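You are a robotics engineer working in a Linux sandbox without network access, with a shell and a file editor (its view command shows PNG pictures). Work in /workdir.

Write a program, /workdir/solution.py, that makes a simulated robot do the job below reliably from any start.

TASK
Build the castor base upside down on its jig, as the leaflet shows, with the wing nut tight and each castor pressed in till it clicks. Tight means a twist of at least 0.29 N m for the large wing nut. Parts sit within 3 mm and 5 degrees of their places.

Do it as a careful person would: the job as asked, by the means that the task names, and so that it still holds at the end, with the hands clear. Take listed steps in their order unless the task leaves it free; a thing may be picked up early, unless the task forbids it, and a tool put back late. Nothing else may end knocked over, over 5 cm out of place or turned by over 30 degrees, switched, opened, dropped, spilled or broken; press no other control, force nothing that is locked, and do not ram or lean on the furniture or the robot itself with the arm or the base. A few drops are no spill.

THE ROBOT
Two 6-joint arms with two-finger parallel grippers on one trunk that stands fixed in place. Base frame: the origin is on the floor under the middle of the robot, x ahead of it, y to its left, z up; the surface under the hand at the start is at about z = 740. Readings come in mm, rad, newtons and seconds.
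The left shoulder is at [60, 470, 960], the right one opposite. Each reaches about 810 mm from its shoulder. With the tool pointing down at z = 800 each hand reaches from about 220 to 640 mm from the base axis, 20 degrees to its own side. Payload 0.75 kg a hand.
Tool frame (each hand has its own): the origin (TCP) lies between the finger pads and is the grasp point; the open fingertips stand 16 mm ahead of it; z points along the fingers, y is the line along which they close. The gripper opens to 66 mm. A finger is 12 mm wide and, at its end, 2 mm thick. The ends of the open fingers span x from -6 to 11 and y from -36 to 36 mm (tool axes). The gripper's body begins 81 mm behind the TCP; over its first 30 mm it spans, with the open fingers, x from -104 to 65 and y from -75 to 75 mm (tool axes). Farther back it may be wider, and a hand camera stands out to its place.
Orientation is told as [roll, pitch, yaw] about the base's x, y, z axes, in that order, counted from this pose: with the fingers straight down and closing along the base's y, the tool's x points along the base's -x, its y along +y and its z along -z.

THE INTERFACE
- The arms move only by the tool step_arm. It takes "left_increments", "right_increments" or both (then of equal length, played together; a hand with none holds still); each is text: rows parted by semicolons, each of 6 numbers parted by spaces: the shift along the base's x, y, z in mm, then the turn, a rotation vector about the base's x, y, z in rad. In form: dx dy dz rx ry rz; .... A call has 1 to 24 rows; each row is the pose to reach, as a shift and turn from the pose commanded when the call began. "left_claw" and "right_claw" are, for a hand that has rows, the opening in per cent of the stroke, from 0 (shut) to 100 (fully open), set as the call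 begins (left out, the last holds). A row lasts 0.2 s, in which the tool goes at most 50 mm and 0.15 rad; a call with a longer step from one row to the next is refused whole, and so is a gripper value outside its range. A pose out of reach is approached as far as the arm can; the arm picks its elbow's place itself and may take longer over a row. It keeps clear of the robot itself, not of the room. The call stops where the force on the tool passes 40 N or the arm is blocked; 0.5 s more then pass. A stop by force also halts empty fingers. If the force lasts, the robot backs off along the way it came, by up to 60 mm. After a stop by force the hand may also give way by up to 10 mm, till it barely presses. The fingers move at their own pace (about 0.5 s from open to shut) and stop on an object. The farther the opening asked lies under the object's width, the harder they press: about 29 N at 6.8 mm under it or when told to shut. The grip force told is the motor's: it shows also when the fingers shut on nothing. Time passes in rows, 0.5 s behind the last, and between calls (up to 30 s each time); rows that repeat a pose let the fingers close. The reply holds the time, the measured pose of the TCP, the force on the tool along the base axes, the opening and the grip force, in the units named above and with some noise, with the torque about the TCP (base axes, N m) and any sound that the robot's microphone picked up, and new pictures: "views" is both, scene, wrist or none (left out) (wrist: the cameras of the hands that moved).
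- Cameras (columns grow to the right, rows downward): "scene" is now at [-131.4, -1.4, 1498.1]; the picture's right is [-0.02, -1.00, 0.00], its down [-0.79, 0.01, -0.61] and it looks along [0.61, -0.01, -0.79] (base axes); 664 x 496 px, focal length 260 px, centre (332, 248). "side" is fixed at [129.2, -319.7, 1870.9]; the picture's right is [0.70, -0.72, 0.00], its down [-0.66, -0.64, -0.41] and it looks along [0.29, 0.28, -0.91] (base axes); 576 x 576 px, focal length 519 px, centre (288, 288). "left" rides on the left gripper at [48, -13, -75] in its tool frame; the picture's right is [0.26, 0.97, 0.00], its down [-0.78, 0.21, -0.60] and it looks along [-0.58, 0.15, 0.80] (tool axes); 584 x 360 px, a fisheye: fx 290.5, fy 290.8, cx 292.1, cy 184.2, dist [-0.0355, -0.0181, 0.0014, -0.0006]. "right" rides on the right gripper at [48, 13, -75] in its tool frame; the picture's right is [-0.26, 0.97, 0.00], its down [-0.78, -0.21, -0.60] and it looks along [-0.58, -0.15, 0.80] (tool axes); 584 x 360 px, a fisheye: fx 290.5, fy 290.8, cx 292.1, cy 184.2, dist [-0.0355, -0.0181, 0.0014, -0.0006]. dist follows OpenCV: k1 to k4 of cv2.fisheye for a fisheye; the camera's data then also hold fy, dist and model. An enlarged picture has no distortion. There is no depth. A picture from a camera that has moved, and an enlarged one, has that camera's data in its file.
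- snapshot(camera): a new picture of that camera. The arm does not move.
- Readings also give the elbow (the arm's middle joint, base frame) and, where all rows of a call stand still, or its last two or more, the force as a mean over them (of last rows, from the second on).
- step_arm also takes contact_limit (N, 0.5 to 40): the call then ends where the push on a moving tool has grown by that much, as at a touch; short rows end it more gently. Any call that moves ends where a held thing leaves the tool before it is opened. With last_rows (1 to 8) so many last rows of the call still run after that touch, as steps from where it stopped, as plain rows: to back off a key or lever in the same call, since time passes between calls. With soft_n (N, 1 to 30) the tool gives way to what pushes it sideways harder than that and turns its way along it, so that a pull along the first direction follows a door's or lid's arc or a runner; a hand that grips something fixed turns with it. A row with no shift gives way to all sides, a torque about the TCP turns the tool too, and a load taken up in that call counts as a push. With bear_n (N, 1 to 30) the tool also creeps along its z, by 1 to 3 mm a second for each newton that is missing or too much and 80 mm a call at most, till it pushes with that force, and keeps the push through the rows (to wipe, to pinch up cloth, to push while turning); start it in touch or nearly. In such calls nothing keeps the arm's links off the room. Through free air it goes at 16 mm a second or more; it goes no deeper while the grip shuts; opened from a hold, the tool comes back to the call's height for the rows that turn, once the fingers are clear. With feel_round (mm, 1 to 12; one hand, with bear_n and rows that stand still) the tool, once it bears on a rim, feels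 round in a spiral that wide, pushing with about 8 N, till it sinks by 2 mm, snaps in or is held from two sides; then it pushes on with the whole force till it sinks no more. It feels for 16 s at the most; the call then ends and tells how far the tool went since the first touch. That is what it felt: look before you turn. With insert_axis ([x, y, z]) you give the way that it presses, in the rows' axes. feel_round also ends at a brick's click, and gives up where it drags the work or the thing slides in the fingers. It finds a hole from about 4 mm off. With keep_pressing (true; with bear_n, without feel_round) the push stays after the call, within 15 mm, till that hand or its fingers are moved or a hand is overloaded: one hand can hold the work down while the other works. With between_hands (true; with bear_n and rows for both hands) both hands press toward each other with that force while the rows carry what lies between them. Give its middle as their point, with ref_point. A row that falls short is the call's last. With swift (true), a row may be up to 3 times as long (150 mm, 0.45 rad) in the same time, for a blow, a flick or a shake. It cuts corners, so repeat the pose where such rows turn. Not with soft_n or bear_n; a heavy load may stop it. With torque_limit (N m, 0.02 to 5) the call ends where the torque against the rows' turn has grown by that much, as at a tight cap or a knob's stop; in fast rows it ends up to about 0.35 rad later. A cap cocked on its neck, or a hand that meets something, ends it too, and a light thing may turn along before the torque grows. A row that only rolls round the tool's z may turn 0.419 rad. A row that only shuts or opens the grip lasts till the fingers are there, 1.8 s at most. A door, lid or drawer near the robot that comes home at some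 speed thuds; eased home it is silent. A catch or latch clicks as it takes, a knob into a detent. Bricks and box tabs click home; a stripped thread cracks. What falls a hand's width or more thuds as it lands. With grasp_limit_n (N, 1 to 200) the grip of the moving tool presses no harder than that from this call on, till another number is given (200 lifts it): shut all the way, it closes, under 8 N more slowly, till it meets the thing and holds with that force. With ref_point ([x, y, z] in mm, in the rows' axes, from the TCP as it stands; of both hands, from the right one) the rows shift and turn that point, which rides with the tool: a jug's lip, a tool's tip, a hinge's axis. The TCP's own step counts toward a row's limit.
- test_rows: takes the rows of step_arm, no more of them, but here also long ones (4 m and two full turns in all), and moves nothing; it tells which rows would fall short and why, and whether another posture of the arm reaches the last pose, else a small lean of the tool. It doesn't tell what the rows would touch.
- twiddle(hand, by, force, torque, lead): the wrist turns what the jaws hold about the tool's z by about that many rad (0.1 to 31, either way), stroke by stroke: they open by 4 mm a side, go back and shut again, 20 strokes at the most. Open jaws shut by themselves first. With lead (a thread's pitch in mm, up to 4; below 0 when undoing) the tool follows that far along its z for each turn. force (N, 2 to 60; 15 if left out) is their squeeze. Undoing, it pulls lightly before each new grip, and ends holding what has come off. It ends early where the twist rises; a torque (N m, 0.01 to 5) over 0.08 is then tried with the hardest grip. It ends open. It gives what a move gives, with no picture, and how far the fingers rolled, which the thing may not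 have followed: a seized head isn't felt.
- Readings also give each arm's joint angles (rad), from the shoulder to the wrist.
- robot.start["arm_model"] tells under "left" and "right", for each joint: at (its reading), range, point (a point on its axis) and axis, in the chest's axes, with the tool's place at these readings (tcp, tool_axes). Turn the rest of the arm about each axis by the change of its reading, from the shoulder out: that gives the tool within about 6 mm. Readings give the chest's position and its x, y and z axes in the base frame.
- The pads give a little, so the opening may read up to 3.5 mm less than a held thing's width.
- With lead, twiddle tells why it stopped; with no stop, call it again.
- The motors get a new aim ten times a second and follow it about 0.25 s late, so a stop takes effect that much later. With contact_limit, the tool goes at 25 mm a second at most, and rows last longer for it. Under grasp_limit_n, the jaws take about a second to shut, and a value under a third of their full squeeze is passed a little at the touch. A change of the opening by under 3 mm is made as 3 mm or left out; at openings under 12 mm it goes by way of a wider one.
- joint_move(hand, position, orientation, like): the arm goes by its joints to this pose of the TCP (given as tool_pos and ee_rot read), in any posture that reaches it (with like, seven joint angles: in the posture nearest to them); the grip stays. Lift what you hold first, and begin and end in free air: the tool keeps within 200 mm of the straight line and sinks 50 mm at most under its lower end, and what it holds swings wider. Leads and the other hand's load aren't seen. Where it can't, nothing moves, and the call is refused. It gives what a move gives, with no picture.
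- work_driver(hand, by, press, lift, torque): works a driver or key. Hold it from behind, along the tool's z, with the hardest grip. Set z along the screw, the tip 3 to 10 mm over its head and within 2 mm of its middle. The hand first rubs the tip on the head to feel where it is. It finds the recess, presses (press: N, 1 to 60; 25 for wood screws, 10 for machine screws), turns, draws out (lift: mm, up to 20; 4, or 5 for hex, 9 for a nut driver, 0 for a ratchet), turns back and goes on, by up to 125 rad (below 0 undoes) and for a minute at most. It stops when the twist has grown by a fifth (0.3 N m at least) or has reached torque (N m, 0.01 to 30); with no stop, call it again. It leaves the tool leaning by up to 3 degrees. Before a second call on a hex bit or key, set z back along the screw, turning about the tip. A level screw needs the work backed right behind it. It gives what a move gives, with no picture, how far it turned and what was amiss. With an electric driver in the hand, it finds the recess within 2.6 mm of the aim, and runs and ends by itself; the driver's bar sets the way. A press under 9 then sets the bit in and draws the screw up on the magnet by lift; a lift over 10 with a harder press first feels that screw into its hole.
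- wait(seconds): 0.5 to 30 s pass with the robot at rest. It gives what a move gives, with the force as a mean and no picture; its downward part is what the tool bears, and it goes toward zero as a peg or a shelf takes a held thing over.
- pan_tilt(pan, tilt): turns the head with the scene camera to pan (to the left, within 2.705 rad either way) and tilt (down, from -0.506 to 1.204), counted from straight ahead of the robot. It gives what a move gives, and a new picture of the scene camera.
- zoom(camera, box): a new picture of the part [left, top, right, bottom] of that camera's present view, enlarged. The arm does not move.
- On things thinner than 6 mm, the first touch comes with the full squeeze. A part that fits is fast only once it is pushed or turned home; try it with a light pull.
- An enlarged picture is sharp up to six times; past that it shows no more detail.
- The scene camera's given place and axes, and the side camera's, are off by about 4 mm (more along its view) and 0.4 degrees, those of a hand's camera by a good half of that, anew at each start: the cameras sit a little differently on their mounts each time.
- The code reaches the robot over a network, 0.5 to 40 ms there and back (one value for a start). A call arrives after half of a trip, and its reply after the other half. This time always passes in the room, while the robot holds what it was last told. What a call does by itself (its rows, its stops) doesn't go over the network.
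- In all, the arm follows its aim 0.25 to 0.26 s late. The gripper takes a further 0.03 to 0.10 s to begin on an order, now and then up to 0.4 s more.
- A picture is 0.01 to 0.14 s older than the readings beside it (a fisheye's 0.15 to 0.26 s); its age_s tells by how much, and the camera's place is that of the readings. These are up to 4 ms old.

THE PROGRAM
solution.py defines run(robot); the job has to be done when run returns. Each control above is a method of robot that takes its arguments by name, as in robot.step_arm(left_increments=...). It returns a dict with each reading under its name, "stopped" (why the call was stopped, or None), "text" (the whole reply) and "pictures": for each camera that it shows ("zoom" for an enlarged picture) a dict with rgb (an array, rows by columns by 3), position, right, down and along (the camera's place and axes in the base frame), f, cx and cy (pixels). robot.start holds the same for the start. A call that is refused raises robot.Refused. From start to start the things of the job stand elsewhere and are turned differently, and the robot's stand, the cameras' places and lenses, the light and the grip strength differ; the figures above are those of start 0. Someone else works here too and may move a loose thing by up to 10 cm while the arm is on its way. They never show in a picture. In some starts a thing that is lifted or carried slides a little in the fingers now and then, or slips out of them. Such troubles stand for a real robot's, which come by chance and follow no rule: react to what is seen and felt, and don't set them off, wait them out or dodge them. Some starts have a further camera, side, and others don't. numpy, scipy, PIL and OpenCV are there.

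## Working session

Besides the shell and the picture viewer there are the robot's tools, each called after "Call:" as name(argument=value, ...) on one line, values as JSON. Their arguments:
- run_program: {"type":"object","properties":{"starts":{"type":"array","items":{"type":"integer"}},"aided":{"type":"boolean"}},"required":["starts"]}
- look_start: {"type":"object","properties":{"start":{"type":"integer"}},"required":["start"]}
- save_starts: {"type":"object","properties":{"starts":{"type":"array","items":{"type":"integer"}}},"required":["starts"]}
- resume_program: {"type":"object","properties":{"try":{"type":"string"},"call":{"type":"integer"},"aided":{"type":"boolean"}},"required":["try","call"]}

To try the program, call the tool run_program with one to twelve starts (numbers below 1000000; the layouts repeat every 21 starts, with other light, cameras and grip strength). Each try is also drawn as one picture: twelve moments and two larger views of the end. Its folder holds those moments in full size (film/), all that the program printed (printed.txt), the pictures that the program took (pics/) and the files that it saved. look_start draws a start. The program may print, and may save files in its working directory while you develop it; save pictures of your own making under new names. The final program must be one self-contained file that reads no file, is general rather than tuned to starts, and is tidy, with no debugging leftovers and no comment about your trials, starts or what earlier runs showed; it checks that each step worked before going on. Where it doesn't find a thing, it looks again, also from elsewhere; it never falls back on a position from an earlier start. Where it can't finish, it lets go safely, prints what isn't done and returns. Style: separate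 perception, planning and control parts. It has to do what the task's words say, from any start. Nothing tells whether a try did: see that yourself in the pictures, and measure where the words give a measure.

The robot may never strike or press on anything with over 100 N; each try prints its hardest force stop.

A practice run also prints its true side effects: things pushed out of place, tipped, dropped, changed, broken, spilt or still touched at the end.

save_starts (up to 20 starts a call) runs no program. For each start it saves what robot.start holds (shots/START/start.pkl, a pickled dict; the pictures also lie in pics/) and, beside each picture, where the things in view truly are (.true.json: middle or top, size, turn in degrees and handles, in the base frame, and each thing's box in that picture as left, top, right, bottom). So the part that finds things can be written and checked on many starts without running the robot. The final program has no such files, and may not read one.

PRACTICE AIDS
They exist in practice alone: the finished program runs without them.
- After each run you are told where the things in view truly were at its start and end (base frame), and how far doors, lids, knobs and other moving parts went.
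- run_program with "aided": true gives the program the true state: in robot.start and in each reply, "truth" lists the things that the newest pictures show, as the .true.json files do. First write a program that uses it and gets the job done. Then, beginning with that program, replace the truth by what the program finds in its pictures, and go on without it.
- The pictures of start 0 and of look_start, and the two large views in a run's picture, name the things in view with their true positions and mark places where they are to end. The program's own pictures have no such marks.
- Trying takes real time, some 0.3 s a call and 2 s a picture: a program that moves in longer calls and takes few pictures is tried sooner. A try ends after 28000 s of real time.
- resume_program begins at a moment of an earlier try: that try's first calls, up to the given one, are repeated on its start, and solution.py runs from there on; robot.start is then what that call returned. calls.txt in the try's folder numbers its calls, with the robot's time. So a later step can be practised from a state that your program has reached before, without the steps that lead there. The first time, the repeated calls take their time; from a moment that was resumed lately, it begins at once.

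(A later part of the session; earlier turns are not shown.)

```bash
cd /workdir; cat dev/dbg.py dev/mk.sh dev/all.sh dev/stuck.py dev/mock.py
```

```text
import pickle,time,base64,zlib,traceback,os
np.set_printoptions(precision=2,suppress=True,linewidth=170)
U=np.array([1,1,1,57.3,57.3,57.3])
LOG=[]; NOTES=[]
class Proxy:
    def __init__(s,robot): s._r=robot; s.start=robot.start; s.Refused=robot.Refused; s.n=0; s.t=robot.start.get('t',0); Proxy.me=s
    def __getattr__(s,name):
        if name.startswith('_'): raise AttributeError(name)
        def call(**k):
            try: r=getattr(s._r,name)(**k)
            except s.Refused as e: LOG.append(dict(name=name,args=k,refused=str(e))); raise
            s.n+=1; s.t=r.get('t',s.t)
            keep={a:b for a,b in r.items() if a not in('pictures','arm_model')}
            keep['pictures']={c:{**p,'rgb':cv2.imencode('.png',np.ascontiguousarray(p['rgb']))[1].tobytes() if 0 else None} for c,p in r.get('pictures',{}).items()}
            LOG.append(dict(name=name,args=k,reply=keep,n=s.n)); return r
        return call
def note(*a):
    line='[%d %.0fs] '%(Proxy.me.n,Proxy.me.t)+' '.join(('%.2f'%x if isinstance(x,float) else str(x)) for x in a); NOTES.append(line)
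    with open('notes.txt','a') as f: f.write(line+'\n')
def snap(name,view,bodies):
    im=view.rgb.copy()
    for b in bodies:
        pl,tg,_=visible_edges(view,b,bodies)
        if not len(pl): continue
        px,n,_=edge_pixels(view,b,pl,tg); o,t=match_edges(view,px,n,1.)
        for p,tt in zip(px,t): cv2.circle(im,(int(round(p[0])),int(round(p[1]))),1,(0,255,0) if tt>.4 else (255,0,0),-1)
    cv2.imwrite('s%03d_%s.jpg'%(Proxy.me.n,name),im[...,::-1],[1,88])
def dump(): pickle.dump(LOG,open('log.pkl','wb'))
def run(robot):
    try: main(Proxy(robot))
    except Exception: print(traceback.format_exc()[-900:])
    finally: dump()
#!/bin/bash
# experiment build: all finished src pieces + dbg + experiment
cd /workdir; cat $(ls src/*.py | grep -v '^src/9') dev/dbg.py "$@" > solution.py; python3 -m py_compile solution.py && echo built
#!/bin/bash
cd /workdir/dev; export OMP_NUM_THREADS=1
A=(${@:-$(seq 0 19)}); h=$(( (${#A[@]}+1)/2 ))
(python3 mock.py ${A[@]:0:$h} > /tmp/a.txt 2>&1 &  python3 mock.py ${A[@]:$h} > /tmp/b.txt 2>&1; wait); cat /tmp/a.txt /tmp/b.txt | sed 's/np.float64//g; s/np.float32//g' | cut -c1-250
from mock import *
def scene_of(n):
    F=pickle.load(open(f'/workdir/dev/first{n}.pkl','rb')); S=pickle.load(open(f'/tmp/stuck{n}.pkl','rb')); sc=Scene(Body(S['hub'],shape=HUB))
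    sc.top=F['top']; sc.tall=F['tall'].astype(np.float32); sc.ground=F['ground'].astype(np.float32); sc.loose=[Body(p,shape=SH[k]) for k,p in S['loose']]; sc.fixtures=[Body(p,shape=SH[k]) for k,p in F['fix']]
    sc.fitted={(SH[k[0]],k[1]):p for k,p in S['fitted'].items()}; return sc,Rig(Fake(n))
if __name__=='__main__':
  for n in map(int,sys.argv[1:]):
    sc,rig=scene_of(n); shape=sc.next_shape(); b=[b for b in sc.loose if b.shape is shape][0]; arm=rig.arms[int(shape is not LEG)]; ch=arm.chain; g=GRIPS[shape]; sp=Space(sc,[b])
    T=b.pose@g.poses; ok=(-T[:,2,2]>.45)&(abs(T[:,2,1])<.3); q=ch.solve(T); print(n,shape.name,b.centre,ok.sum(),'maxq2',q[ok,2].max())
    idx=[i for i in np.argsort(-q[:,2]) if ok[i] and q[i,2]>.45]
    for i in idx[:14:2]:
        P=hand_points(ch,g.openings[i],g.widths[i]); W=apply(T[i],P); r=W[:,2]-sp.heights(0)[Relief.cells(W)]
        print('  tilt %.0f'%(180-lean(T[i])/DEG),np.array2string(q[i],precision=2),'%.1f'%ch.strain(q[i]),[bool(ch.allows(ch.solve(o),.04)) for o in(raised(T[i],70),look_pose(T[i]))],'room %.1f'%r.min(),P[r.argmin()],W[r.argmin()])
# ideal-execution simulation of Job on the saved first surveys
import lib
from lib import *
import traceback
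np.set_printoptions(precision=1,suppress=True,linewidth=170)
SH={s.name:s for s in(LEG,DISC,WASHER,NUT,BUSH,CASTOR,RACK,PEG_BOARD,STAND,LEAFLET)}
class Fake:
    class Refused(Exception): pass
    def __init__(s,n):
        s.start=pickle.load(open(f'/workdir/shots/{n}/start.pkl','rb')); s.t=0; s.calls=0; s.pics=0
        s.ch={a:Chain(s.start['arm_model'][a],s.start['chest position']) for a in('left','right')}
        s.cmd={a:frame(Rotation.from_euler('xyz',s.start[a+'_ee_rot']).as_matrix()@DOWN,s.start[a+'_tool_pos']) for a in s.ch}
        s.open={a:66. for a in s.ch}; s.width=0; s.heard=None; s.lag=0
    def reply(s):
        r=dict(stopped=None,text='')
        for a,T in s.cmd.items():
            q=s.ch[a].angles(T); q=q-s.ch[a].jacobian(q)[2]*Arm.GIVE; q[5]-=s.lag*s.ch[a].signs[5]; T=s.ch[a].reading(q)
            r[a+'_ee_rot']=Rotation.from_matrix(T[:3,:3]@DOWN).as_euler('xyz'); r[a+'_tool_pos']=T[:3,3]; r[a+'_joint angles']=np.insert(q,2,0); r[a+'_grip_width']=s.open[a]
        if s.heard: r['heard']=s.heard; s.heard=None
        s.calls+=1; return r
    def joint_move(s,hand,position,orientation,like):
        s.cmd[hand]=frame(Rotation.from_euler('xyz',orientation).as_matrix()@DOWN,position); s.t+=1; return s.reply()
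    def step_arm(s,**k):
        for a in s.ch:
            if a+'_increments' in k:
                rows=np.array([r.split() for r in k[a+'_increments'].split(';')],float); assert len(rows)<=24
                P=[s.cmd[a]]+[stepped(s.cmd[a],r) for r in rows]
                for x,y in zip(P,P[1:]):
                    d=difference(y,x); roll=norm(d[:3])<.01 and norm(np.cross(d[3:],x[:3,2]))<1e-3
                    if norm(d[:3])>50 or norm(d[3:])>(.419 if roll else .15): raise s.Refused(str(d))
                s.cmd[a]=P[-1]; s.t+=.2*len(rows)+.5
                if a+'_claw' in k: s.open[a]=k[a+'_claw']*.66 or s.width
        return s.reply()
def simulate(n,verbose):
    F=pickle.load(open(f'/workdir/dev/first{n}.pkl','rb')); robot=Fake(n); log=[]
    def say(*a):
        log.append(a)
        if verbose: print('  %4.0f'%robot.t,*a)
    Arm.PLAY=np.ones(6)*1e-6
    def picture(arm,points=None): robot.pics+=1; robot.t+=.3
    Arm.picture=picture; Rig.head_view=lambda r:None; lib.find_hub=lambda v:Body(F['hub'],shape=HUB); Worker.calibrate=lambda w:None
    def overview(o,v):
        sc=o.scene; robot.t+=5
        if sc.top is None: sc.top=F['top']; sc.tall=F['tall'].astype(np.float32); sc.ground=F['ground'].astype(np.float32); sc.loose=[Body(p,shape=SH[k]) for k,p in F['loose']]; sc.fixtures=[Body(p,shape=SH[k]) for k,p in F['fix']]
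    Observer.overview=overview; Observer.refine=lambda o,v,b:True; Observer.find_released=lambda o,v,b:True; Observer.find_load=lambda o,v,t,l:None
    Observer.find_hub=lambda o,v,p,c=():p; Observer.find_leg=lambda o,v,p,s,c=():p
    H=[7.]
    def find_nut(o,v): H[0]-=.75; return H[0]
    Observer.find_nut=find_nut
    def wrap_(cls,name,f):
        old=ORIG.setdefault((cls,name),getattr(cls,name)); setattr(cls,name,lambda *a,**k:f(old,*a,**k))
    def stroke(old,s,slowly): robot.lag=.12 if H[0]<0 else 0; r=old(s,slowly); robot.lag=0; return r
    wrap_(Spanner,'stroke',stroke)
    def grasp(old,w,arm,body,k):
        robot.width=GRIPS[body.shape].widths[k]; old(w,arm,body,k); say('grasp',arm.side,body.shape.name,body.centre,'tilt %.0f'%(180-lean(arm.pose)/DEG),arm.q,'crowd',Space(w.scene).crowding(arm.pose[None],hand_points(arm.chain,GRIPS[body.shape].openings[k])))
    wrap_(Worker,'grasp',grasp)
    def release(old,w,arm,e): say('release' if w.scene.slot_near(Body(e,shape=arm.load.shape)) is not None else 'stage',e[:3,3],'tilt %.0f'%(180-lean(arm.pose)/DEG),arm.q); return old(w,arm,e)
    wrap_(Worker,'release',release)
    def turn_hub(old,w,a): robot.width=0; t=w.scene.turned; old(w,a); say('turn','%.0f of %.0f -> %.0f'%(wrap(w.scene.turned-t)/DEG,a/DEG,w.scene.turned/DEG))
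    wrap_(Worker,'turn_hub',turn_hub)
    def tighten(old,w): robot.width=33; old(w); say('tight')
    wrap_(Worker,'tighten',tighten)
    def press(old,s): robot.heard=None; s.arm.line(s.tool(2)); return True
    wrap_(Insertion,'press',press)
    def carry(old,j,move,shape):
        if move is None:
            sc,pl=j.scene,j.planner; sp=Space(sc); seats=pl.seats(shape)[1] if sc.empty(shape) else None
            print('  empty',[round(wrap(heading(sc.hub.pose[:,0])+k*72*DEG)/DEG) for k in sc.empty(shape)],'hub',sc.centre,'finish',[pl.seating_costs(sp,a,shape,seats)[0].min().round(1) for a in pl.arms])
            for b in [b for b in sc.loose if b.shape is shape]:
                print('  ',b.centre,'up',b.pose[2,:3],'yaw %.0f'%(heading(b.pose[:,0])/DEG),'take',[c.min().round(1) for c in pl.taking_costs(b,pl.arms).values()],'alone',[c.min().round(1) for c in pl.taking_costs(b,pl.arms,sc.loose).values()],'on',[o.shape.name for o in sc.lying_on(b)],'stg',len(pl.staging(b).poses),pl.staging(b).values.min().round(1))
            pickle.dump(dict(hub=sc.hub.pose,fitted={(k[0].name,k[1]):p for k,p in sc.fitted.items()},loose=[(b.shape.name,b.pose) for b in sc.loose]),open(f'/tmp/stuck{n}.pkl','wb'))
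        return old(j,move,shape)
    wrap_(Job,'carry_out',carry)
    def travel(old,w,arm,pose,opening=None,rest=0):
        try: old(w,arm,pose,opening,rest)
        except Trouble:
            sp=Space(w.scene); q=arm.chain.solve(pose); pts=arm.points(opening or 0); print('  travel',arm.side,[f.name for f in traceback.extract_stack()[-7:-2] if f.name!='<lambda>'],arm.q,q,arm.pose[:3,3],pose[:3,3],[sp.clearance(arm.chain.forward(sp.climb(arm.chain,x,pts)[-1]),pts).round() for x in(arm.q,q)]); raise
    wrap_(Worker,'travel',travel)
    t0=time.time(); job=Job(Rig(robot)); Job.TROUBLES=1; job.run()
    c=lambda k:sum(a[0]==k for a in log)
    print(n,job.undone()[:1] or 'ok','t %.0f cpu %.0f calls %d pics %d stage %d turns %d'%(robot.t,time.time()-t0,robot.calls,robot.pics,c('stage'),c('turn')),flush=True)
ORIG={}
if __name__=='__main__':
    for n in sys.argv[1:]:
        if n!='-v':
            try: simulate(int(n),'-v' in sys.argv)
            except Exception: print(n,traceback.format_exc()[-700:])
```

```bash
cd /workdir; cat src/20_fit.py src/21_relief.py src/22_search.py
```

```text
# ======================================================================================
# Perception
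# ======================================================================================

class Body:
    """A pose that a fit may adjust, with the spread of its first guess along its own axes."""

    def __init__(self, pose, spread=None, shape=None):
        self.pose, self.guess, self.shape = pose.copy(), pose.copy(), shape
        self.spread = None if spread is None else np.asarray(spread, float)
        if self.spread is not None and self.spread.ndim == 1:
            self.spread = np.diag(self.spread ** 2)
        self.covariance = self.spread
        self.support, self.seen = 0.0, 0

    @property
    def evidence(self):
        """How many more of its edge samples found an edge than would by chance."""
        return self.seen * (self.support - 0.35)

    @property
    def centre(self):
        return apply(self.pose, self.shape.middle)


def level_spread(pose, across, up, lean, spin):
    """The covariance, along a pose's own axes, of spreads that are given along the base's."""
    axes = np.kron(np.eye(2), pose[:3, :3].T)
    return axes @ np.diag(np.square([across, across, up, lean, lean, spin])) @ axes.T


class View:
    """A picture without distortion, and the camera that took it."""

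    def __init__(self, picture, camera=None):
        self.rgb = np.asarray(picture["rgb"])
        axes = np.c_[picture["right"], picture["down"], picture["along"]]
        self.told = frame(Rotation.from_matrix(axes).as_matrix(), picture["position"])
        self.camera = camera or Body(self.told)
        self.f, self.centre = picture["f"], np.array([picture["cx"], picture["cy"]]) - 0.5
        self.size = np.array(self.rgb.shape[1::-1])
        self.covers = []                    # (shape, pose) of what stands in the way
        self.tensors = {}

    def project(self, points):
        local = apply(inverse(self.camera.pose), points)
        return local[..., :2] / np.maximum(local[..., 2:], 1.0) * self.f + self.centre

    def on_level(self, pixels, z):
        """Where the rays through these pixels meet a level plane."""
        pixels = np.asarray(pixels, float)
        rays = np.concatenate([(pixels - self.centre) / self.f, np.ones_like(pixels[..., :1])], -1)
        rays = rays @ self.camera.pose[:3, :3].T
        return self.camera.pose[:3, 3] + rays * (z - self.camera.pose[2, 3]) / rays[..., 2:]

    def contains(self, pixels, margin=0):
        return ((pixels >= margin) & (pixels <= self.size - 1 - margin)).all(-1)

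    def tensor(self, blur):
        """The products of the colour gradients, relative to the brightness round about."""
        if blur not in self.tensors:
            smooth = cv2.GaussianBlur(self.rgb.astype(np.float32), (0, 0), blur)
            light = cv2.GaussianBlur(smooth.mean(2), (0, 0), 4 + 2 * blur) + 40
            gain = (math.hypot(blur, 0.9) / 8 / light)[..., None]
            gx = cv2.Sobel(smooth, -1, 1, 0) * gain
            gy = cv2.Sobel(smooth, -1, 0, 1) * gain
            self.tensors[blur] = np.dstack([(gx * gx).mean(2), (gx * gy).mean(2), (gy * gy).mean(2)])
        return self.tensors[blur]

    def contrast(self, pixels, normals, blur):
        """How strong an edge with these normals is at these pixels (samples x places x 2)."""
        tensor = cv2.remap(self.tensor(blur), pixels.astype(np.float32), None, cv2.INTER_LINEAR)
        x, y = normals[:, :1], normals[:, 1:]
        across = tensor[..., 0] * x * x + 2 * tensor[..., 1] * x * y + tensor[..., 2] * y * y
        along = tensor[..., 0] + tensor[..., 2] - across
        return np.sqrt(np.maximum(across - 3 * along, 0))


def hidden(eye, points, covers):
    """Which of the points a convex piece of the covers, (shape, pose) each, hides from the eye."""
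    result = np.zeros(len(points), bool)
    for shape, pose in covers:
        back = inverse(pose)
        start = apply(back, eye)
        rays = apply(back, points) - start
        lengths = np.linalg.norm(rays, axis=1)
        for solid in shape.solids:
            to_centre = solid.centre - start
            reach = rays @ to_centre / lengths
            near = np.flatnonzero((to_centre @ to_centre - reach ** 2 < solid.radius ** 2) & ~result)
            if not len(near):
                continue
            height = solid.planes[:, :3] @ start + solid.planes[:, 3] + 0.3
            rate = rays[near] @ solid.planes[:, :3].T
            cross = -height / np.where(abs(rate) < 1e-9, 1e-9, rate)
            enter = np.where(rate < 0, cross, 0).max(1)
            leave = np.where(rate >= 0, cross, 1).min(1)
            result[near] = enter < np.minimum(leave, 1)
    return result


def visible_edges(view, body, others=()):
    """The edge samples of a body that the view shows: places, tangents (own frame), numbers."""
    eye = view.camera.pose[:3, 3]
    places, tangents, numbers = body.shape.facing(apply(inverse(body.pose), eye))
    world = apply(body.pose, places)
    ahead = (world - eye) @ view.camera.pose[:3, 2] > 10
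    keep = np.flatnonzero(ahead & view.contains(view.project(world), 3))
    covers = [(b.shape, b.pose) for b in dict.fromkeys([body, *others])]
    covers += [(s, view.camera.pose @ p if mounted else p) for s, p, mounted in view.covers]
    keep = keep[~hidden(eye, world[keep], covers)]
    return places[keep], tangents[keep], numbers[keep]


def edge_pixels(view, body, places, tangents):
    """Where edge samples lie in the picture, their normals there and their camera coordinates."""
    relative = inverse(view.camera.pose) @ body.pose
    local = apply(relative, places)
    along = tangents @ relative[:3, :3].T
    flat = local[:, :2] / local[:, 2:]
    way = unit(along[:, :2] - flat * along[:, 2:])
    return flat * view.f + view.centre, np.c_[-way[:, 1], way[:, 0]], local


FAINT = 0.018       # the contrast at which an edge counts half


def match_edges(view, pixels, normals, width):
    """The offset of the picture's edge from each sample along its normal, and its trust."""
    blur = 0.7 if width < 3 else 1.2
    steps = np.arange(-math.ceil(2.5 * width) - 1, math.ceil(2.5 * width) + 2.0)
    profile = view.contrast(pixels[:, None] + normals[:, None] * steps[:, None], normals, blur)
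    left, middle, right = profile[:, :-2], profile[:, 1:-1], profile[:, 2:]
    peak = (middle > left) & (middle >= right)
    offsets = steps[1:-1] + peak * (left - right) / np.minimum(2 * (left - 2 * middle + right), -1e-9)
    rivals = cv2.dilate(profile, np.ones((1, 7), np.uint8))[:, 1:-1]
    strength = peak * middle ** 2 / (middle ** 2 + FAINT ** 2 + (0.3 * rivals) ** 2)
    weight = strength ** 2 * np.exp(-0.5 * (offsets / width) ** 2)
    total = weight.sum(1)
    return (weight * offsets).sum(1) / np.maximum(total, 1e-9), total / (total + 0.15)


def fit(sightings, widths=(5, 3, 2, 1.3, 1, 1)):
    """Adjusts the free bodies and cameras till the models' edges lie on the pictures' edges.

    sightings is a list of (view, bodies). Each body is left with its covariance, the number of
    its edge samples that were in sight and the share of them that found an edge.
    """
    bodies = dict.fromkeys(b for view, group in sightings for b in (view.camera, *group))
    free = [b for b in bodies if b.spread is not None]
    slots = {b: slice(6 * i, 6 * i + 6) for i, b in enumerate(free)}
    samples = {}
    for count, width in enumerate(widths):
        normal, pull = np.zeros((6 * len(free),) * 2), np.zeros(6 * len(free))
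        for body in free:
            weight = np.linalg.inv(body.spread)
            normal[slots[body], slots[body]] = weight
            pull[slots[body]] = weight @ untwist(inverse(body.pose) @ body.guess)
        trusts = {b: [] for b in bodies}
        for view, group in sightings:
            for body in group:
                if count % 2 == 0:
                    samples[view, body] = visible_edges(view, body, group)
                places, tangents, _ = samples[view, body]
                if not len(places):
                    continue
                pixels, normals, local = edge_pixels(view, body, places, tangents)
                offsets, trust = match_edges(view, pixels, normals, width)
                trusts[body].append(trust)
                slope = np.c_[normals, -(normals * local[:, :2]).sum(1) / local[:, 2]]
                slope *= view.f / local[:, 2:]
                jacobian = np.zeros((len(places), len(pull)))
                if view.camera in slots:
                    jacobian[:, slots[view.camera]] = np.c_[-slope, np.cross(slope, local)]
                if body in slots:
                    own = slope @ (view.camera.pose[:3, :3].T @ body.pose[:3, :3])
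                    jacobian[:, slots[body]] = np.c_[own, np.cross(places, own)]
                weighted = jacobian.T * (trust / (1.5 * width ** 2))
                normal += weighted @ jacobian
                pull += weighted @ offsets
        covariance = np.linalg.inv(normal) if free else normal
        step = covariance @ pull
        for body in free:
            body.pose = body.pose @ twist(step[slots[body]])
            body.covariance = covariance[slots[body], slots[body]]
    for body, parts in trusts.items():
        body.seen = sum(map(len, parts))
        body.support = float(np.concatenate(parts).mean()) if parts else 0.0


def best_offset(view, bodies, reach):
    """The shift in the picture, up to reach pixels, that lays the bodies' edges best on its edges."""
    found = [edge_pixels(view, b, *visible_edges(view, b, bodies)[:2])[:2] for b in bodies]
    pixels, normals = (np.vstack(part) for part in zip(*found))
    if len(pixels) < 8:
        return np.zeros(2), 0.0
    thin = slice(None, None, 1 + len(pixels) // 300)
    pitch = max(1.5, reach / 14)
    steps = np.arange(-round(reach / pitch), round(reach / pitch) + 1) * pitch
    grid = np.stack(np.meshgrid(steps, steps), -1).reshape(-1, 2)
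    contrast = view.contrast(pixels[thin, None] + grid, normals[thin], 1.2 if pitch < 3 else 2.0)
    score = (contrast ** 2 / (contrast ** 2 + (2 * FAINT) ** 2)).mean(0)
    best = np.argmax(score * (1 - 0.15 * (grid ** 2).sum(1) / reach ** 2))
    return grid[best], float(score[best])


def aim_camera(view, bodies, reach):
    """Turns the view's camera so that the bodies fall where the picture shows them."""
    offset, _ = best_offset(view, bodies, reach)
    view.camera.pose = view.camera.pose @ frame(rot(np.array([offset[1], -offset[0], 0]) / view.f))



class Relief:
    """The heights of what stands on the work top, on a grid."""

    CELL, CORNER, SIZE = 2.0, np.array([60.0, -900.0]), (480, 900)

    def __init__(self, bodies=(), ground=None):
        self.height = np.full(self.SIZE, TABLE, np.float32) if ground is None else ground.copy()
        for body in bodies:
            for solid in body.shape.solids:
                self.add(solid, body.pose)

    @classmethod
    def cells(cls, points):
        """The rows and columns under some points."""
        cells = np.clip((points[..., :2] - cls.CORNER) / cls.CELL + 0.5, 0, np.array(cls.SIZE) - 1)
        return cells[..., 0].astype(int), cells[..., 1].astype(int)

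    @classmethod
    def grid(cls):
        """The middle of each cell, on the work top."""
        places = np.moveaxis(np.indices(cls.SIZE), 0, -1) * cls.CELL + cls.CORNER
        return np.dstack([places, np.full(cls.SIZE, TABLE)])

    @classmethod
    def within(cls, corners, margin):
        """The cells that lie inside a convex outline by at least a margin."""
        mask = cv2.fillConvexPoly(np.zeros(cls.SIZE, np.uint8), np.array(cls.cells(corners), np.int32).T[:, ::-1], 1)
        return cv2.distanceTransform(mask, cv2.DIST_L2, 5) * cls.CELL > margin

    def add(self, solid, pose):
        rows, columns = self.cells(apply(pose, solid.points))
        box = np.s_[rows.min():rows.max() + 1, columns.min():columns.max() + 1]
        places = np.moveaxis(np.mgrid[box], 0, -1) * self.CELL + self.CORNER
        normals = solid.planes[:, :3] @ pose[:3, :3].T
        room = normals @ pose[:3, 3] - solid.planes[:, 3] - places @ normals[:, :2].T
        upward = normals[:, 2] >= 0
        top = (room[..., upward] / np.maximum(normals[upward, 2], 1e-6)).min(-1)
        bottom = (room[..., ~upward] / np.minimum(normals[~upward, 2], -1e-6)).max(-1)
        np.maximum(self.height[box], np.where(top >= bottom, top, 0), out=self.height[box])

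    def widened(self, margin):
        """The heights with everything wider by a margin, or narrower by a negative one."""
        size = 2 * round(abs(margin) / self.CELL) + 1
        offsets = np.indices((size, size)) - size // 2
        disk = (np.hypot(*offsets) <= size // 2 + 0.3).astype(np.uint8)
        return (cv2.dilate if margin > 0 else cv2.erode)(self.height, disk)


BINS, SAMPLES, NEUTRAL = 8, 96, 70      # edge directions; samples of a sketch; a hidden edge's score


def sketch(shape, eye):
    """A fixed number of the edge samples that an eye in the shape's frame sees."""
    sight = eye - shape.middle
    distance = math.sqrt(sight @ sight)
    key = (*(sight * 9 / distance).round(), round(math.log(distance)))
    if key not in shape.sketches:
        places, tangents, _ = shape.facing(eye)
        seen = np.flatnonzero(~hidden(eye, places, [(shape, np.eye(4))]))
        chosen = seen[np.linspace(0, len(seen) - 1, SAMPLES).astype(int)]
        shape.sketches[key] = np.c_[places[chosen], tangents[chosen]]
    return shape.sketches[key]


def outlined(view, clouds, grow=0):
    """The pixels within the outline of any of some clouds of points."""
    mask = np.zeros(view.size[::-1], np.uint8)
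    for points in clouds:
        outline = cv2.convexHull(view.project(points).clip(-9000, 9000).round().astype(np.int32))
        cv2.fillConvexPoly(mask, outline, 1)
        if grow:
            cv2.polylines(mask, [outline], True, 1, 2 * grow)
    return mask > 0


def silhouette(view, bodies, grow=0):
    return outlined(view, [apply(b.pose, s.points) for b in bodies for s in b.shape.solids], grow)


def round_kernel(radius):
    return cv2.getStructuringElement(cv2.MORPH_ELLIPSE, (2 * radius + 1,) * 2)


class EdgeMap:
    """How well each pixel of a view lies on an edge, for each direction that the edge may have.

    The coarse layers forgive a miss of SLACK pixels, the fine ones of about one.
    """

    SLACK = 4

    def __init__(self, view):
        self.view, fine, coarse = view, [], []
        for angle in np.arange(BINS) * math.pi / BINS:
            x, y = math.cos(angle), math.sin(angle)
            mix = np.array([[4 * x * x - 3, 8 * x * y, 4 * y * y - 3]], np.float32)
            energy = np.maximum(cv2.transform(view.tensor(1.2), mix), 0)
            across = np.zeros((3, 3), np.uint8)
            across[1, 1] = across[1 + round(y), 1 + round(x)] = across[1 - round(y), 1 - round(x)] = 1
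            energy *= energy >= cv2.dilate(energy, across)
            ridges = (energy / (energy + (1.2 * FAINT) ** 2) * 255).astype(np.uint8)
            near = cv2.dilate(ridges, round_kernel(1))
            fine.append(np.maximum(near, cv2.dilate(ridges, round_kernel(2)) // 2))
            coarse.append(cv2.dilate(ridges, round_kernel(self.SLACK)))
        self.fine, self.coarse = np.array(fine), np.array(coarse)

    def blank(self, mask):
        self.fine[:, mask] = self.coarse[:, mask] = NEUTRAL

    def erase(self, body):
        """Takes out a body's own edges, but not those of what may lie on it."""
        places, tangents, _ = visible_edges(self.view, body)
        pixels, normals, local = edge_pixels(self.view, body, places, tangents)
        along = normals[:, ::-1] * [1, -1] * self.view.f / local[:, 2:] * body.shape.step * 0.6
        strokes = np.stack([pixels - along, pixels + along], 1).round().astype(np.int32)
        for k in range(BINS):
            near = abs(normals @ [math.cos(k * math.pi / BINS), math.sin(k * math.pi / BINS)]) > 0.8
            for layer, width in ((self.fine[k], 5), (self.coarse[k], 2 * self.SLACK + 2)):
                mask = cv2.polylines(np.zeros_like(layer), strokes[near], False, 1, width)
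                np.minimum(layer, NEUTRAL, out=layer, where=mask > 0)

    def scores(self, layers, shape, poses, offsets):
        """How well the shape matches at each pose (rows) when shifted by each offset (pixels)."""
        view = self.view
        relative = inverse(view.camera.pose) @ poses
        eyes = -np.einsum("tab,ta->tb", relative[:, :3, :3], relative[:, :3, 3])
        samples = np.array([sketch(shape, eye) for eye in eyes])
        axes = relative[:, :3, :3].transpose(0, 2, 1)
        local, along = samples[..., :3] @ axes + relative[:, None, :3, 3], samples[..., 3:] @ axes
        flat = (local[..., :2] / np.maximum(local[..., 2:], 1)).clip(-2, 2)
        way = along[..., :2] - flat * along[..., 2:]
        bins = (np.arctan2(way[..., 0], -way[..., 1]) / math.pi * BINS).round().astype(int) % BINS
        pixels = (flat * view.f + view.centre).round().astype(int)
        low = pixels.min((0, 1)) + offsets.min(0)
        size = pixels.max((0, 1)) + offsets.max(0) - low + 1
        window = np.full((BINS, size[1], size[0]), NEUTRAL, np.uint8)
        a, b = np.clip(low, 0, view.size), np.clip(low + size, 0, view.size)
        if (b > a).all():
            window[:, a[1] - low[1]:b[1] - low[1], a[0] - low[0]:b[0] - low[0]] = (
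                layers[:, a[1]:b[1], a[0]:b[0]])
        starts = (bins * size[1] + pixels[..., 1] - low[1]) * size[0] + pixels[..., 0] - low[0]
        steps, window = offsets[:, 1] * size[0] + offsets[:, 0], window.ravel()
        return np.array([window.take(start[:, None] + steps).sum(0, np.uint16)
                         for start in starts]) / (255.0 * SAMPLES)

    def placed(self, shape, rests, pixel, level):
        """The rests, on a level, moved so that the shape's middle shows at a pixel."""
        poses, middles = rests.copy(), rests[:, :3, :3] @ shape.middle + rests[:, :3, 3]
        pixels = np.broadcast_to(pixel, (len(rests), 2))
        poses[:, :3, 3] += self.view.on_level(pixels, level + middles[:, 2:]) - middles
        return poses

    def search(self, shape, rests, region, count, level=TABLE):
        """The best matches with the shape's middle in a region: for each, its score and poses.

        rests are the poses that the shape may have over the origin of its support.
        """
        stride, found = self.SLACK + 1, []
        spots = np.argwhere(region[::stride, ::stride])[:, ::-1] * stride
        tiles = spots // round(0.1 * self.view.f) @ [1, 1000]
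        for tile in np.unique(tiles):
            own = spots[tiles == tile]
            anchor = own.mean(0).round().astype(int)
            scores = self.scores(self.coarse, shape, self.placed(shape, rests, anchor, level), own - anchor)
            best = scores.max(0)
            while best.max() > 0.5:
                k = best.argmax()
                near = np.linalg.norm(own - own[k], axis=1) < 2.5 * stride
                found.append((best[k], own[k], rests[np.argsort(-scores[:, near].max(1))[:10]]))
                best[near] = 0
        found.sort(key=lambda match: -match[0])
        matches = [self.sharpen(shape, likely, spot, level) for _, spot, likely in found[:count]]
        return sorted(matches, key=lambda match: -match[0])

    def sharpen(self, shape, rests, spot, level):
        """The best score in the fine layers near a spot, and the few poses that come close to it."""
        scale = self.view.f / norm(self.view.on_level(spot, level) - self.view.camera.pose[:3, 3])
        spins = np.array([0, -1, 1, -2, 2]) * 2.5 / (shape.radius * scale)
        rests = np.concatenate([turn(EZ, spin) @ rests for spin in spins])
        offsets = np.argwhere(round_kernel(11)) - 11
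        scores = self.scores(self.fine, shape, self.placed(shape, rests, spot, level), offsets)
        best = scores.max(1).reshape(len(spins), -1)
        order = np.argsort(-best.max(0))[:3]
        order = order[best.max(0)[order] > best.max() - 0.04]
        chosen = best.argmax(0)[order] * best.shape[1] + order
        return best.max(), self.placed(shape, rests[chosen], spot + offsets[scores[chosen].argmax(1)], level)


def resting(shape, ups, turns, symmetry=1):
    """The poses of a shape on a level support: each of its directions in ups on top, at each turn."""
    poses = []
    for up in map(unit, ups):
        level = swing(up, EZ) if up[2] > -0.999 else rot(EX * math.pi)
        height = -(shape.points @ up).min()
        poses += [frame(rot(EZ * k * 2 * math.pi / turns / symmetry) @ level, height * EZ)
                  for k in range(turns)]
    return np.array(poses)
```

```bash
cd /workdir; cat src/23_survey.py; cat dev/lib.py
```

```text
def stitch(pictures):
    """One picture out of enlarged parts of the same camera's view."""
    f = pictures[0]["f"]
    boxes = np.array([np.r_[-p["cx"], -p["cy"], np.shape(p["rgb"])[1] - p["cx"],
                            np.shape(p["rgb"])[0] - p["cy"]] * f / p["f"] for p in pictures])
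    low = boxes[:, :2].min(0) + 2
    size = (boxes[:, 2:].max(0) - 2 - low).astype(int)
    rgb = np.zeros((size[1], size[0], 3), np.uint8)
    for picture, box in zip(pictures, boxes):
        scale = f / picture["f"]
        cv2.warpAffine(np.ascontiguousarray(picture["rgb"]),
                       np.c_[np.eye(2) * scale, box[:2] - low + (scale - 1) / 2],
                       tuple(size), rgb, cv2.INTER_LINEAR, cv2.BORDER_TRANSPARENT)
    return dict(pictures[0], rgb=rgb, cx=-low[0], cy=-low[1])


class Colours:
    """A view's colours, as they differ from that of the bare work top round the jig."""

    def __init__(self, view, centre):
        colour = np.log(cv2.GaussianBlur(view.rgb.astype(np.float32), (0, 0), 2) + 10)
        smooth = view.tensor(2.0)[..., ::2].sum(2) < FAINT ** 2
        spots = tuple(self.samples(view, centre).astype(int).T[::-1])
        usual = self.commonest(colour[spots][smooth[spots]] if smooth[spots].any() else colour[spots])
        colour -= usual
        self.light, self.warmth = colour.mean(2), colour[..., 0] - colour[..., 2]
        tint = np.linalg.norm(colour - self.light[..., None], axis=2) / max(norm(usual - usual.mean()), 0.08)
        patches = cv2.connectedComponents((smooth & (tint < 1.1)).astype(np.uint8), connectivity=4)[1]
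        area, plain = np.bincount(patches.ravel()), smooth & (tint < 0.7)
        self.shaded = (tint < 0.9) & (self.light > -0.9) & (self.light < 0.2)
        tint, light = (np.bincount(patches.ravel(), part.ravel()) / np.maximum(area, 1) for part in (tint, self.light))
        bare = (area > 300) & (tint < 0.55) & (light > -0.6) & (light < 0.25) & (np.arange(len(area)) > 0)
        self.bare = bare[patches]
        broad = cv2.morphologyEx((self.bare & plain).astype(np.uint8), cv2.MORPH_OPEN, round_kernel(8))
        count, patches = cv2.connectedComponents(broad)
        self.top = (np.bincount(patches[spots], minlength=count) > 0.03 * len(spots[0]))[patches] & (broad > 0)

    @staticmethod
    def samples(view, centre):
        """Pixels of the work top to both sides of the jig; many of them show it bare."""
        places = centre + np.array(list(itertools.product(range(-220, 201, 20), range(-460, 461, 20), [0])))
        pixels = view.project(places[np.linalg.norm(places - centre, axis=1) > 235])
        return pixels[view.contains(pixels)]

    @staticmethod
    def commonest(colours):
        hues = colours - 0.85 * colours.mean(1, keepdims=True)
        alike = np.linalg.norm(hues[:, None] - hues, axis=-1) < 0.06
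        return np.median(colours[alike[alike.sum(1).argmax()]], 0)

    def like(self, shape):
        """The pixels that have a colour which a part may have."""
        darkest, lightest, coldest, warmest = TONES[shape]
        return ((self.light > darkest) & (self.light < lightest) & ~self.bare
                & (self.warmth > coldest) & (self.warmth < warmest))


def all_round(count):
    """Directions that are spread evenly over the sphere."""
    rise = (np.arange(count) + 0.5) / count * 2 - 1
    angles = np.arange(count) * math.pi * (3 - math.sqrt(5))
    return np.c_[np.sqrt(1 - rise ** 2)[:, None] * np.c_[np.cos(angles), np.sin(angles)], rise]


def pitched(step):
    """Directions all round in a shape's x-z plane."""
    return [(math.sin(angle * DEG), 0, math.cos(angle * DEG)) for angle in range(0, 360, step)]


TONES = {LEG: (-3, 3, -0.3, 0.5), DISC: (-1, 1, 0.65, 3), CASTOR: (-3, -0.25, -0.1, 0.5),
         WASHER: (-0.3, 1, 0, 0.6), BUSH: (-0.25, 3, 0.05, 0.6), NUT: (-1, 1, -0.3, 0.6)}
USUAL_RESTS = {     # in the order of the search: large parts first
    LEG: resting(LEG, [EZ], 72), DISC: resting(DISC, [EZ], 1), CASTOR: resting(CASTOR, [EY, -EY], 24),
    WASHER: resting(WASHER, [EZ], 1), BUSH: np.r_[resting(BUSH, [EZ, -EZ], 1), resting(BUSH, [(1, 0, 0.2)], 18)],
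    NUT: resting(NUT, [EZ], 12, 2)}
ODD_RESTS = {
    LEG: resting(LEG, [EY, -EY, (0.07, 0, -1), (0.15, 0, 1), (-0.15, 0, 1)], 72),
    DISC: resting(DISC, [(0.2, 0, 1), (0.4, 0, 1), (0.36, 0, -1), -EZ], 12),
    CASTOR: resting(CASTOR, [*pitched(15), *all_round(40)], 18),
    BUSH: resting(BUSH, pitched(20)[1:9], 18), NUT: resting(NUT, all_round(40), 14),
    WASHER: resting(WASHER, [(0.3, 0, 1), (0.7, 0, 1)], 10)}
LOOK_ALIKES = {     # turns of a part that leave most of its outline as it is
    CASTOR: [shift(AXLE) @ turn(EY, k * 15 * DEG) @ turn(EZ, flip) @ shift(-AXLE)
             for k in range(24) for flip in (0, math.pi)]}
FIXTURE_RESTS = {RACK: resting(RACK, [EZ], 120, 2), PEG_BOARD: resting(PEG_BOARD, [EZ], 120, 2),
                 STAND: resting(STAND, [EZ], 8, 4), LEAFLET: turn(EZ, np.arange(-24, 25) * DEG)}


def observe(view, shape, pose, spread, covers=(), reach=0, widths=(5, 3, 2, 1.3, 1, 1)):
    """A shape fitted to a view, from a pose that may be off by reach, among some other bodies."""
    body, others = Body(pose, spread, shape), view.covers
    view.covers = others + [(cover.shape, cover.pose, False) for cover in covers]
    if reach:
        depth = apply(inverse(view.camera.pose) @ pose, shape.middle)[2]
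        offset, _ = best_offset(view, [body], reach * view.f / depth)
        body.pose = shift(view.camera.pose[:3, :2] @ offset * depth / view.f) @ pose
    fit([(view, [body])], widths)
    view.covers = others
    return body


def best_of(bodies):
    return max(bodies, key=lambda body: body.evidence)


def locate(view, shape, poses, spread, covers, reach):
    """The best fit from the first of some poses or, if that is poor, from any of them; or None."""
    covers = [body for body in covers if norm(body.centre - poses[0][:3, 3]) < body.shape.radius + 170]
    widths = (8, 5, 3, 2, 1.3, 1, 1)
    fits = [observe(view, shape, poses[0], spread, covers),
            observe(view, shape, poses[0], spread, covers, reach, widths)]
    if best_of(fits).support < 0.64:
        fits += [observe(view, shape, pose, spread, covers, reach, widths) for pose in poses[1:]]
    body = best_of(fits)
    return body if body.support > 0.5 and body.seen > 20 else None


def find_hub(view):
    """The hub on its jig, anywhere before the robot, or None."""
    box = np.array(list(itertools.product((350, 720), (-300, 300), [TABLE + 45])))
    matches = EdgeMap(view).search(HUB, resting(HUB, [EZ], 12, 5), outlined(view, [box]), 6)
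    hubs = [observe(view, HUB, pose, level_spread(pose, 8, 8, 0.007, 0.2), widths=(8, 5, 3, 2, 1.3, 1, 1))
            for _, poses in matches[:2] for pose in poses[:1]]
    if not hubs or best_of(hubs).support < 0.55:
        return None
    pose = best_of(hubs).pose
    place = view.on_level(view.project(pose[:3, 3]), TABLE)
    return Body(frame(rot(EZ * heading(pose[:, 0])), place), shape=HUB)


class Survey:
    """What one view of the work top shows, apart from the things that are known already."""

    def __init__(self, edges, supports, known, region, colours):
        """Parts may lie on the supports, but not on the other known things."""
        self.view, self.edges, self.colours = edges.view, edges, colours
        self.known, self.found, self.region = supports + known, [], region.copy()
        for body in self.known:
            self.explain(body, body in supports)

    def explain(self, body, support=False):
        """Takes a thing out of the search."""
        if not support and body.shape is not DISC:
            mask = silhouette(self.view, [body], 2)
            self.edges.blank(mask)
            self.region &= ~mask
        elif len(body.shape.edges):
            self.edges.erase(body)

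    def fixtures(self):
        behind = self.known[0].pose[:3, 3] + list(itertools.product((250, 450), (-200, 200), [LEAFLET.middle[2]]))
        for shape, rests in FIXTURE_RESTS.items():
            region = outlined(self.view, [behind]) if shape is LEAFLET else self.region
            matches = self.edges.search(shape, rests, region, 12)
            bodies = [observe(self.view, shape, poses[0], level_spread(poses[0], 5, 1, 0.004, 0.05),
                              widths=(3, 2, 1.3, 1)) for _, poses in matches[:3]]
            if bodies and best_of(bodies).support > 0.5:
                self.known.append(best_of(bodies))
                self.explain(self.known[-1], True)
        return [body for body in self.known if body.shape in FIXTURE_RESTS]

    def strange(self):
        """The pixels that show neither the bare work top nor a thing that is known."""
        return ~self.colours.bare & ~silhouette(self.view, self.known + self.found, 12)

    def parts(self, wanted):
        """Finds up to so many loose parts of each shape, first in their usual rests, then in any."""
        for rests, least in ((USUAL_RESTS, 0.6), (ODD_RESTS, 0.48)):
            for shape, count in wanted.items():
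                missing = count - sum(body.shape is shape for body in self.found)
                if missing > 0:
                    self.look_for(shape, rests[shape] if rests is USUAL_RESTS
                                  else np.r_[USUAL_RESTS[shape], rests[shape]], missing, least)
        return self.found

    def likely_region(self, shape, like):
        """Where a part's middle may be: among pixels of its colour, but not on some broad thing."""
        if shape is LEG:
            return self.region & like
        scale = self.view.f / norm(self.view.camera.pose[:3, 3] - self.known[0].centre)
        broad = cv2.morphologyEx(self.strange().astype(np.uint8), cv2.MORPH_OPEN,
                                 np.ones((round(30 * scale), round(200 * scale)), np.uint8))
        like = like & self.region & (broad == 0)
        return self.region & (cv2.blur(like.astype(np.float32), (round(shape.radius * 0.7 * scale),) * 2) > 0.25)

    def look_for(self, shape, rests, count, least):
        floor, like = Relief(self.known + self.found).widened(-3), self.colours.like(shape)
        matches = self.edges.search(shape, rests, self.likely_region(shape, like), 30 + 8 * count)
        matches = [(score, poses, apply(poses[0], shape.middle)) for score, poses in matches if score > 0.45]
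        bodies = []
        while matches and len(bodies) < count + 8 and sum(b.support > 0.62 for b in bodies) < count:
            score, _, place = matches[0]
            same = [norm(other - place) < min(30, shape.radius) for _, _, other in matches]
            rivals = [pose for (other, poses, _), near in zip(matches, same) if near and other > score - 0.06
                      for pose in poses]
            matches = [match for match, near in zip(matches, same) if not near]
            bodies.append(self.examine(shape, rivals[:8], floor))
            if like[silhouette(self.view, bodies[-1:])].mean() < 0.4:
                bodies[-1].support = 0.0
        for body in sorted(bodies, key=lambda body: -body.support):
            column, row = self.view.project(body.centre).clip(0, self.view.size - 1).astype(int)
            if count > 0 and body.support > least and self.region[row, column]:
                self.found.append(body)
                self.explain(body)
                count -= 1

    def examine(self, shape, poses, floor):
        """The best fit from some matches, and from the turns of that fit that look much like it."""
        covers = self.known + self.found
        body = best_of(self.settled(shape, pose, floor, covers) for pose in poses)
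        if shape in LOOK_ALIKES and body.support > 0.42:
            turned = [observe(self.view, shape, body.pose @ change, None, covers, widths=(1.5,))
                      for change in LOOK_ALIKES[shape]]
            turned.sort(key=lambda other: -other.evidence)
            body = best_of([body] + [self.settled(shape, other.pose, floor, covers) for other in turned[:3]])
        return body

    def settled(self, shape, pose, floor, covers):
        """Fits a match, once it is moved along its ray till it lies on what is under it."""
        ray = self.view.camera.pose[:3, 3] - apply(pose, shape.middle)
        moves = np.outer(np.arange(-30, 90), ray / ray[2])
        points = apply(pose, shape.points) + moves[:, None]
        clear = (points[..., 2] - floor[Relief.cells(points)]).min(1) > -0.8
        pose = shift(moves[clear.argmax()]) @ pose
        return observe(self.view, shape, pose, level_spread(pose, 4, 1.5, 0.06, 0.2), covers,
                       widths=(3, 2, 1.3, 1, 1))
import glob,sys
sys.path.insert(0,'/workdir/dev')
for _f in sorted(glob.glob('/workdir/src/*.py')): exec(compile(open(_f).read(),_f,'exec'))
from tools import load,pics,tile,rect
import pickle,json,time,os
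def draw(view,bodies,scale=1,crop=None,gamma=1,pad=15):
    im=cv2.resize((255*(view.rgb/255.)**gamma).astype(np.uint8),None,fx=scale,fy=scale,interpolation=cv2.INTER_CUBIC); allp=[]
    for b in bodies:
        pl,tg,_=visible_edges(view,b,bodies)
        if not len(pl): continue
        px,n,_=edge_pixels(view,b,pl,tg); o,t=match_edges(view,px,n,1.)
        if crop is None or crop is True or b is crop: allp.append(px)
        for p,tt in zip(px,t):
            q=(p+.5)*scale-.5
            cv2.circle(im,(int(round(q[0])),int(round(q[1]))),1,(0,255,0) if tt>.4 else (255,0,0),-1)
    if crop is not None and allp:
        a=np.vstack(allp); lo=np.maximum((a.min(0)-pad)*scale,0).astype(int); hi=((a.max(0)+pad)*scale).astype(int)
        im=im[lo[1]:hi[1],lo[0]:hi[0]]
    return im
def shapefit(build,P,sight,free,iters=6,widths=(3,2,1.3,1,1,1),prior=3.):
    """build(P)->dict name->Shape; sight: [(view,[bodies with .kind])]; fits params `free` with all poses"""
    for it in range(iters):
        S=build(P)
        for v,g in sight:
            for b in g: b.shape=S[b.kind]
        dS=[build({**P,k:P[k]+1e-3}) for k in free]
        bodies=[b for b in dict.fromkeys(b for v,g in sight for b in(v.camera,*g)) if b.spread is not None]
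        sl={b:slice(6*i,6*i+6) for i,b in enumerate(bodies)}; n=6*len(bodies); N=np.zeros((n+len(free),)*2); g_=np.zeros(len(N))
        N[n:,n:]=np.eye(len(free))/prior**2; w=widths[min(it,len(widths)-1)]; res=[]
        for b in bodies:
            W=np.linalg.inv(b.spread); N[sl[b],sl[b]]=W; g_[sl[b]]=W@untwist(inverse(b.pose)@b.guess)
        for v,g in sight:
            for b in g:
                pl,tg,num=visible_edges(v,b,g)
                if not len(pl): continue
                px,nm,loc=edge_pixels(v,b,pl,tg); o,t=match_edges(v,px,nm,w)
                s=np.c_[nm,-(nm*loc[:,:2]).sum(1)/loc[:,2]]*v.f/loc[:,2:]
                J=np.zeros((len(pl),len(N))); own=s@(v.camera.pose[:3,:3].T@b.pose[:3,:3])
                if v.camera in sl: J[:,sl[v.camera]]=np.c_[-s,np.cross(s,loc)]
                if b in sl: J[:,sl[b]]=np.c_[own,np.cross(pl,own)]
                eye=apply(inverse(b.pose),v.camera.pose[:3,3])
                for k,d in enumerate(dS):
                    p2,_,n2=d[b.kind].facing(eye); m=dict(zip(n2,p2))
                    dp=np.array([m.get(i,p)-p for i,p in zip(num,pl)])/1e-3; dp[np.abs(dp).max(1)>500]=0
                    J[:,n+k]=(dp*own).sum(1)
                Wt=J.T*(t/w**2); N+=Wt@J; g_+=Wt@o; res.append(np.c_[o,t])
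        C=np.linalg.inv(N); st=C@g_
        for b in bodies: b.pose=b.pose@twist(st[sl[b]])
        for k,name in enumerate(free): P[name]+=st[n+k]
    r=np.vstack(res); print('rms',np.sqrt((r[:,0]**2*r[:,1]).sum()/r[:,1].sum()).round(3),'trust',r[:,1].mean().round(2))
    print({k:(round(float(P[k]),2),round(float(np.sqrt(C[n+i,n+i])),2)) for i,k in enumerate(free)})
    S=build(P)
    for v,g in sight:
        for b in g: b.shape=S[b.kind]
    return S
def kb(kind,S,pose,spread=None):
    b=Body(pose,spread,S[kind]); b.kind=kind; return b
```

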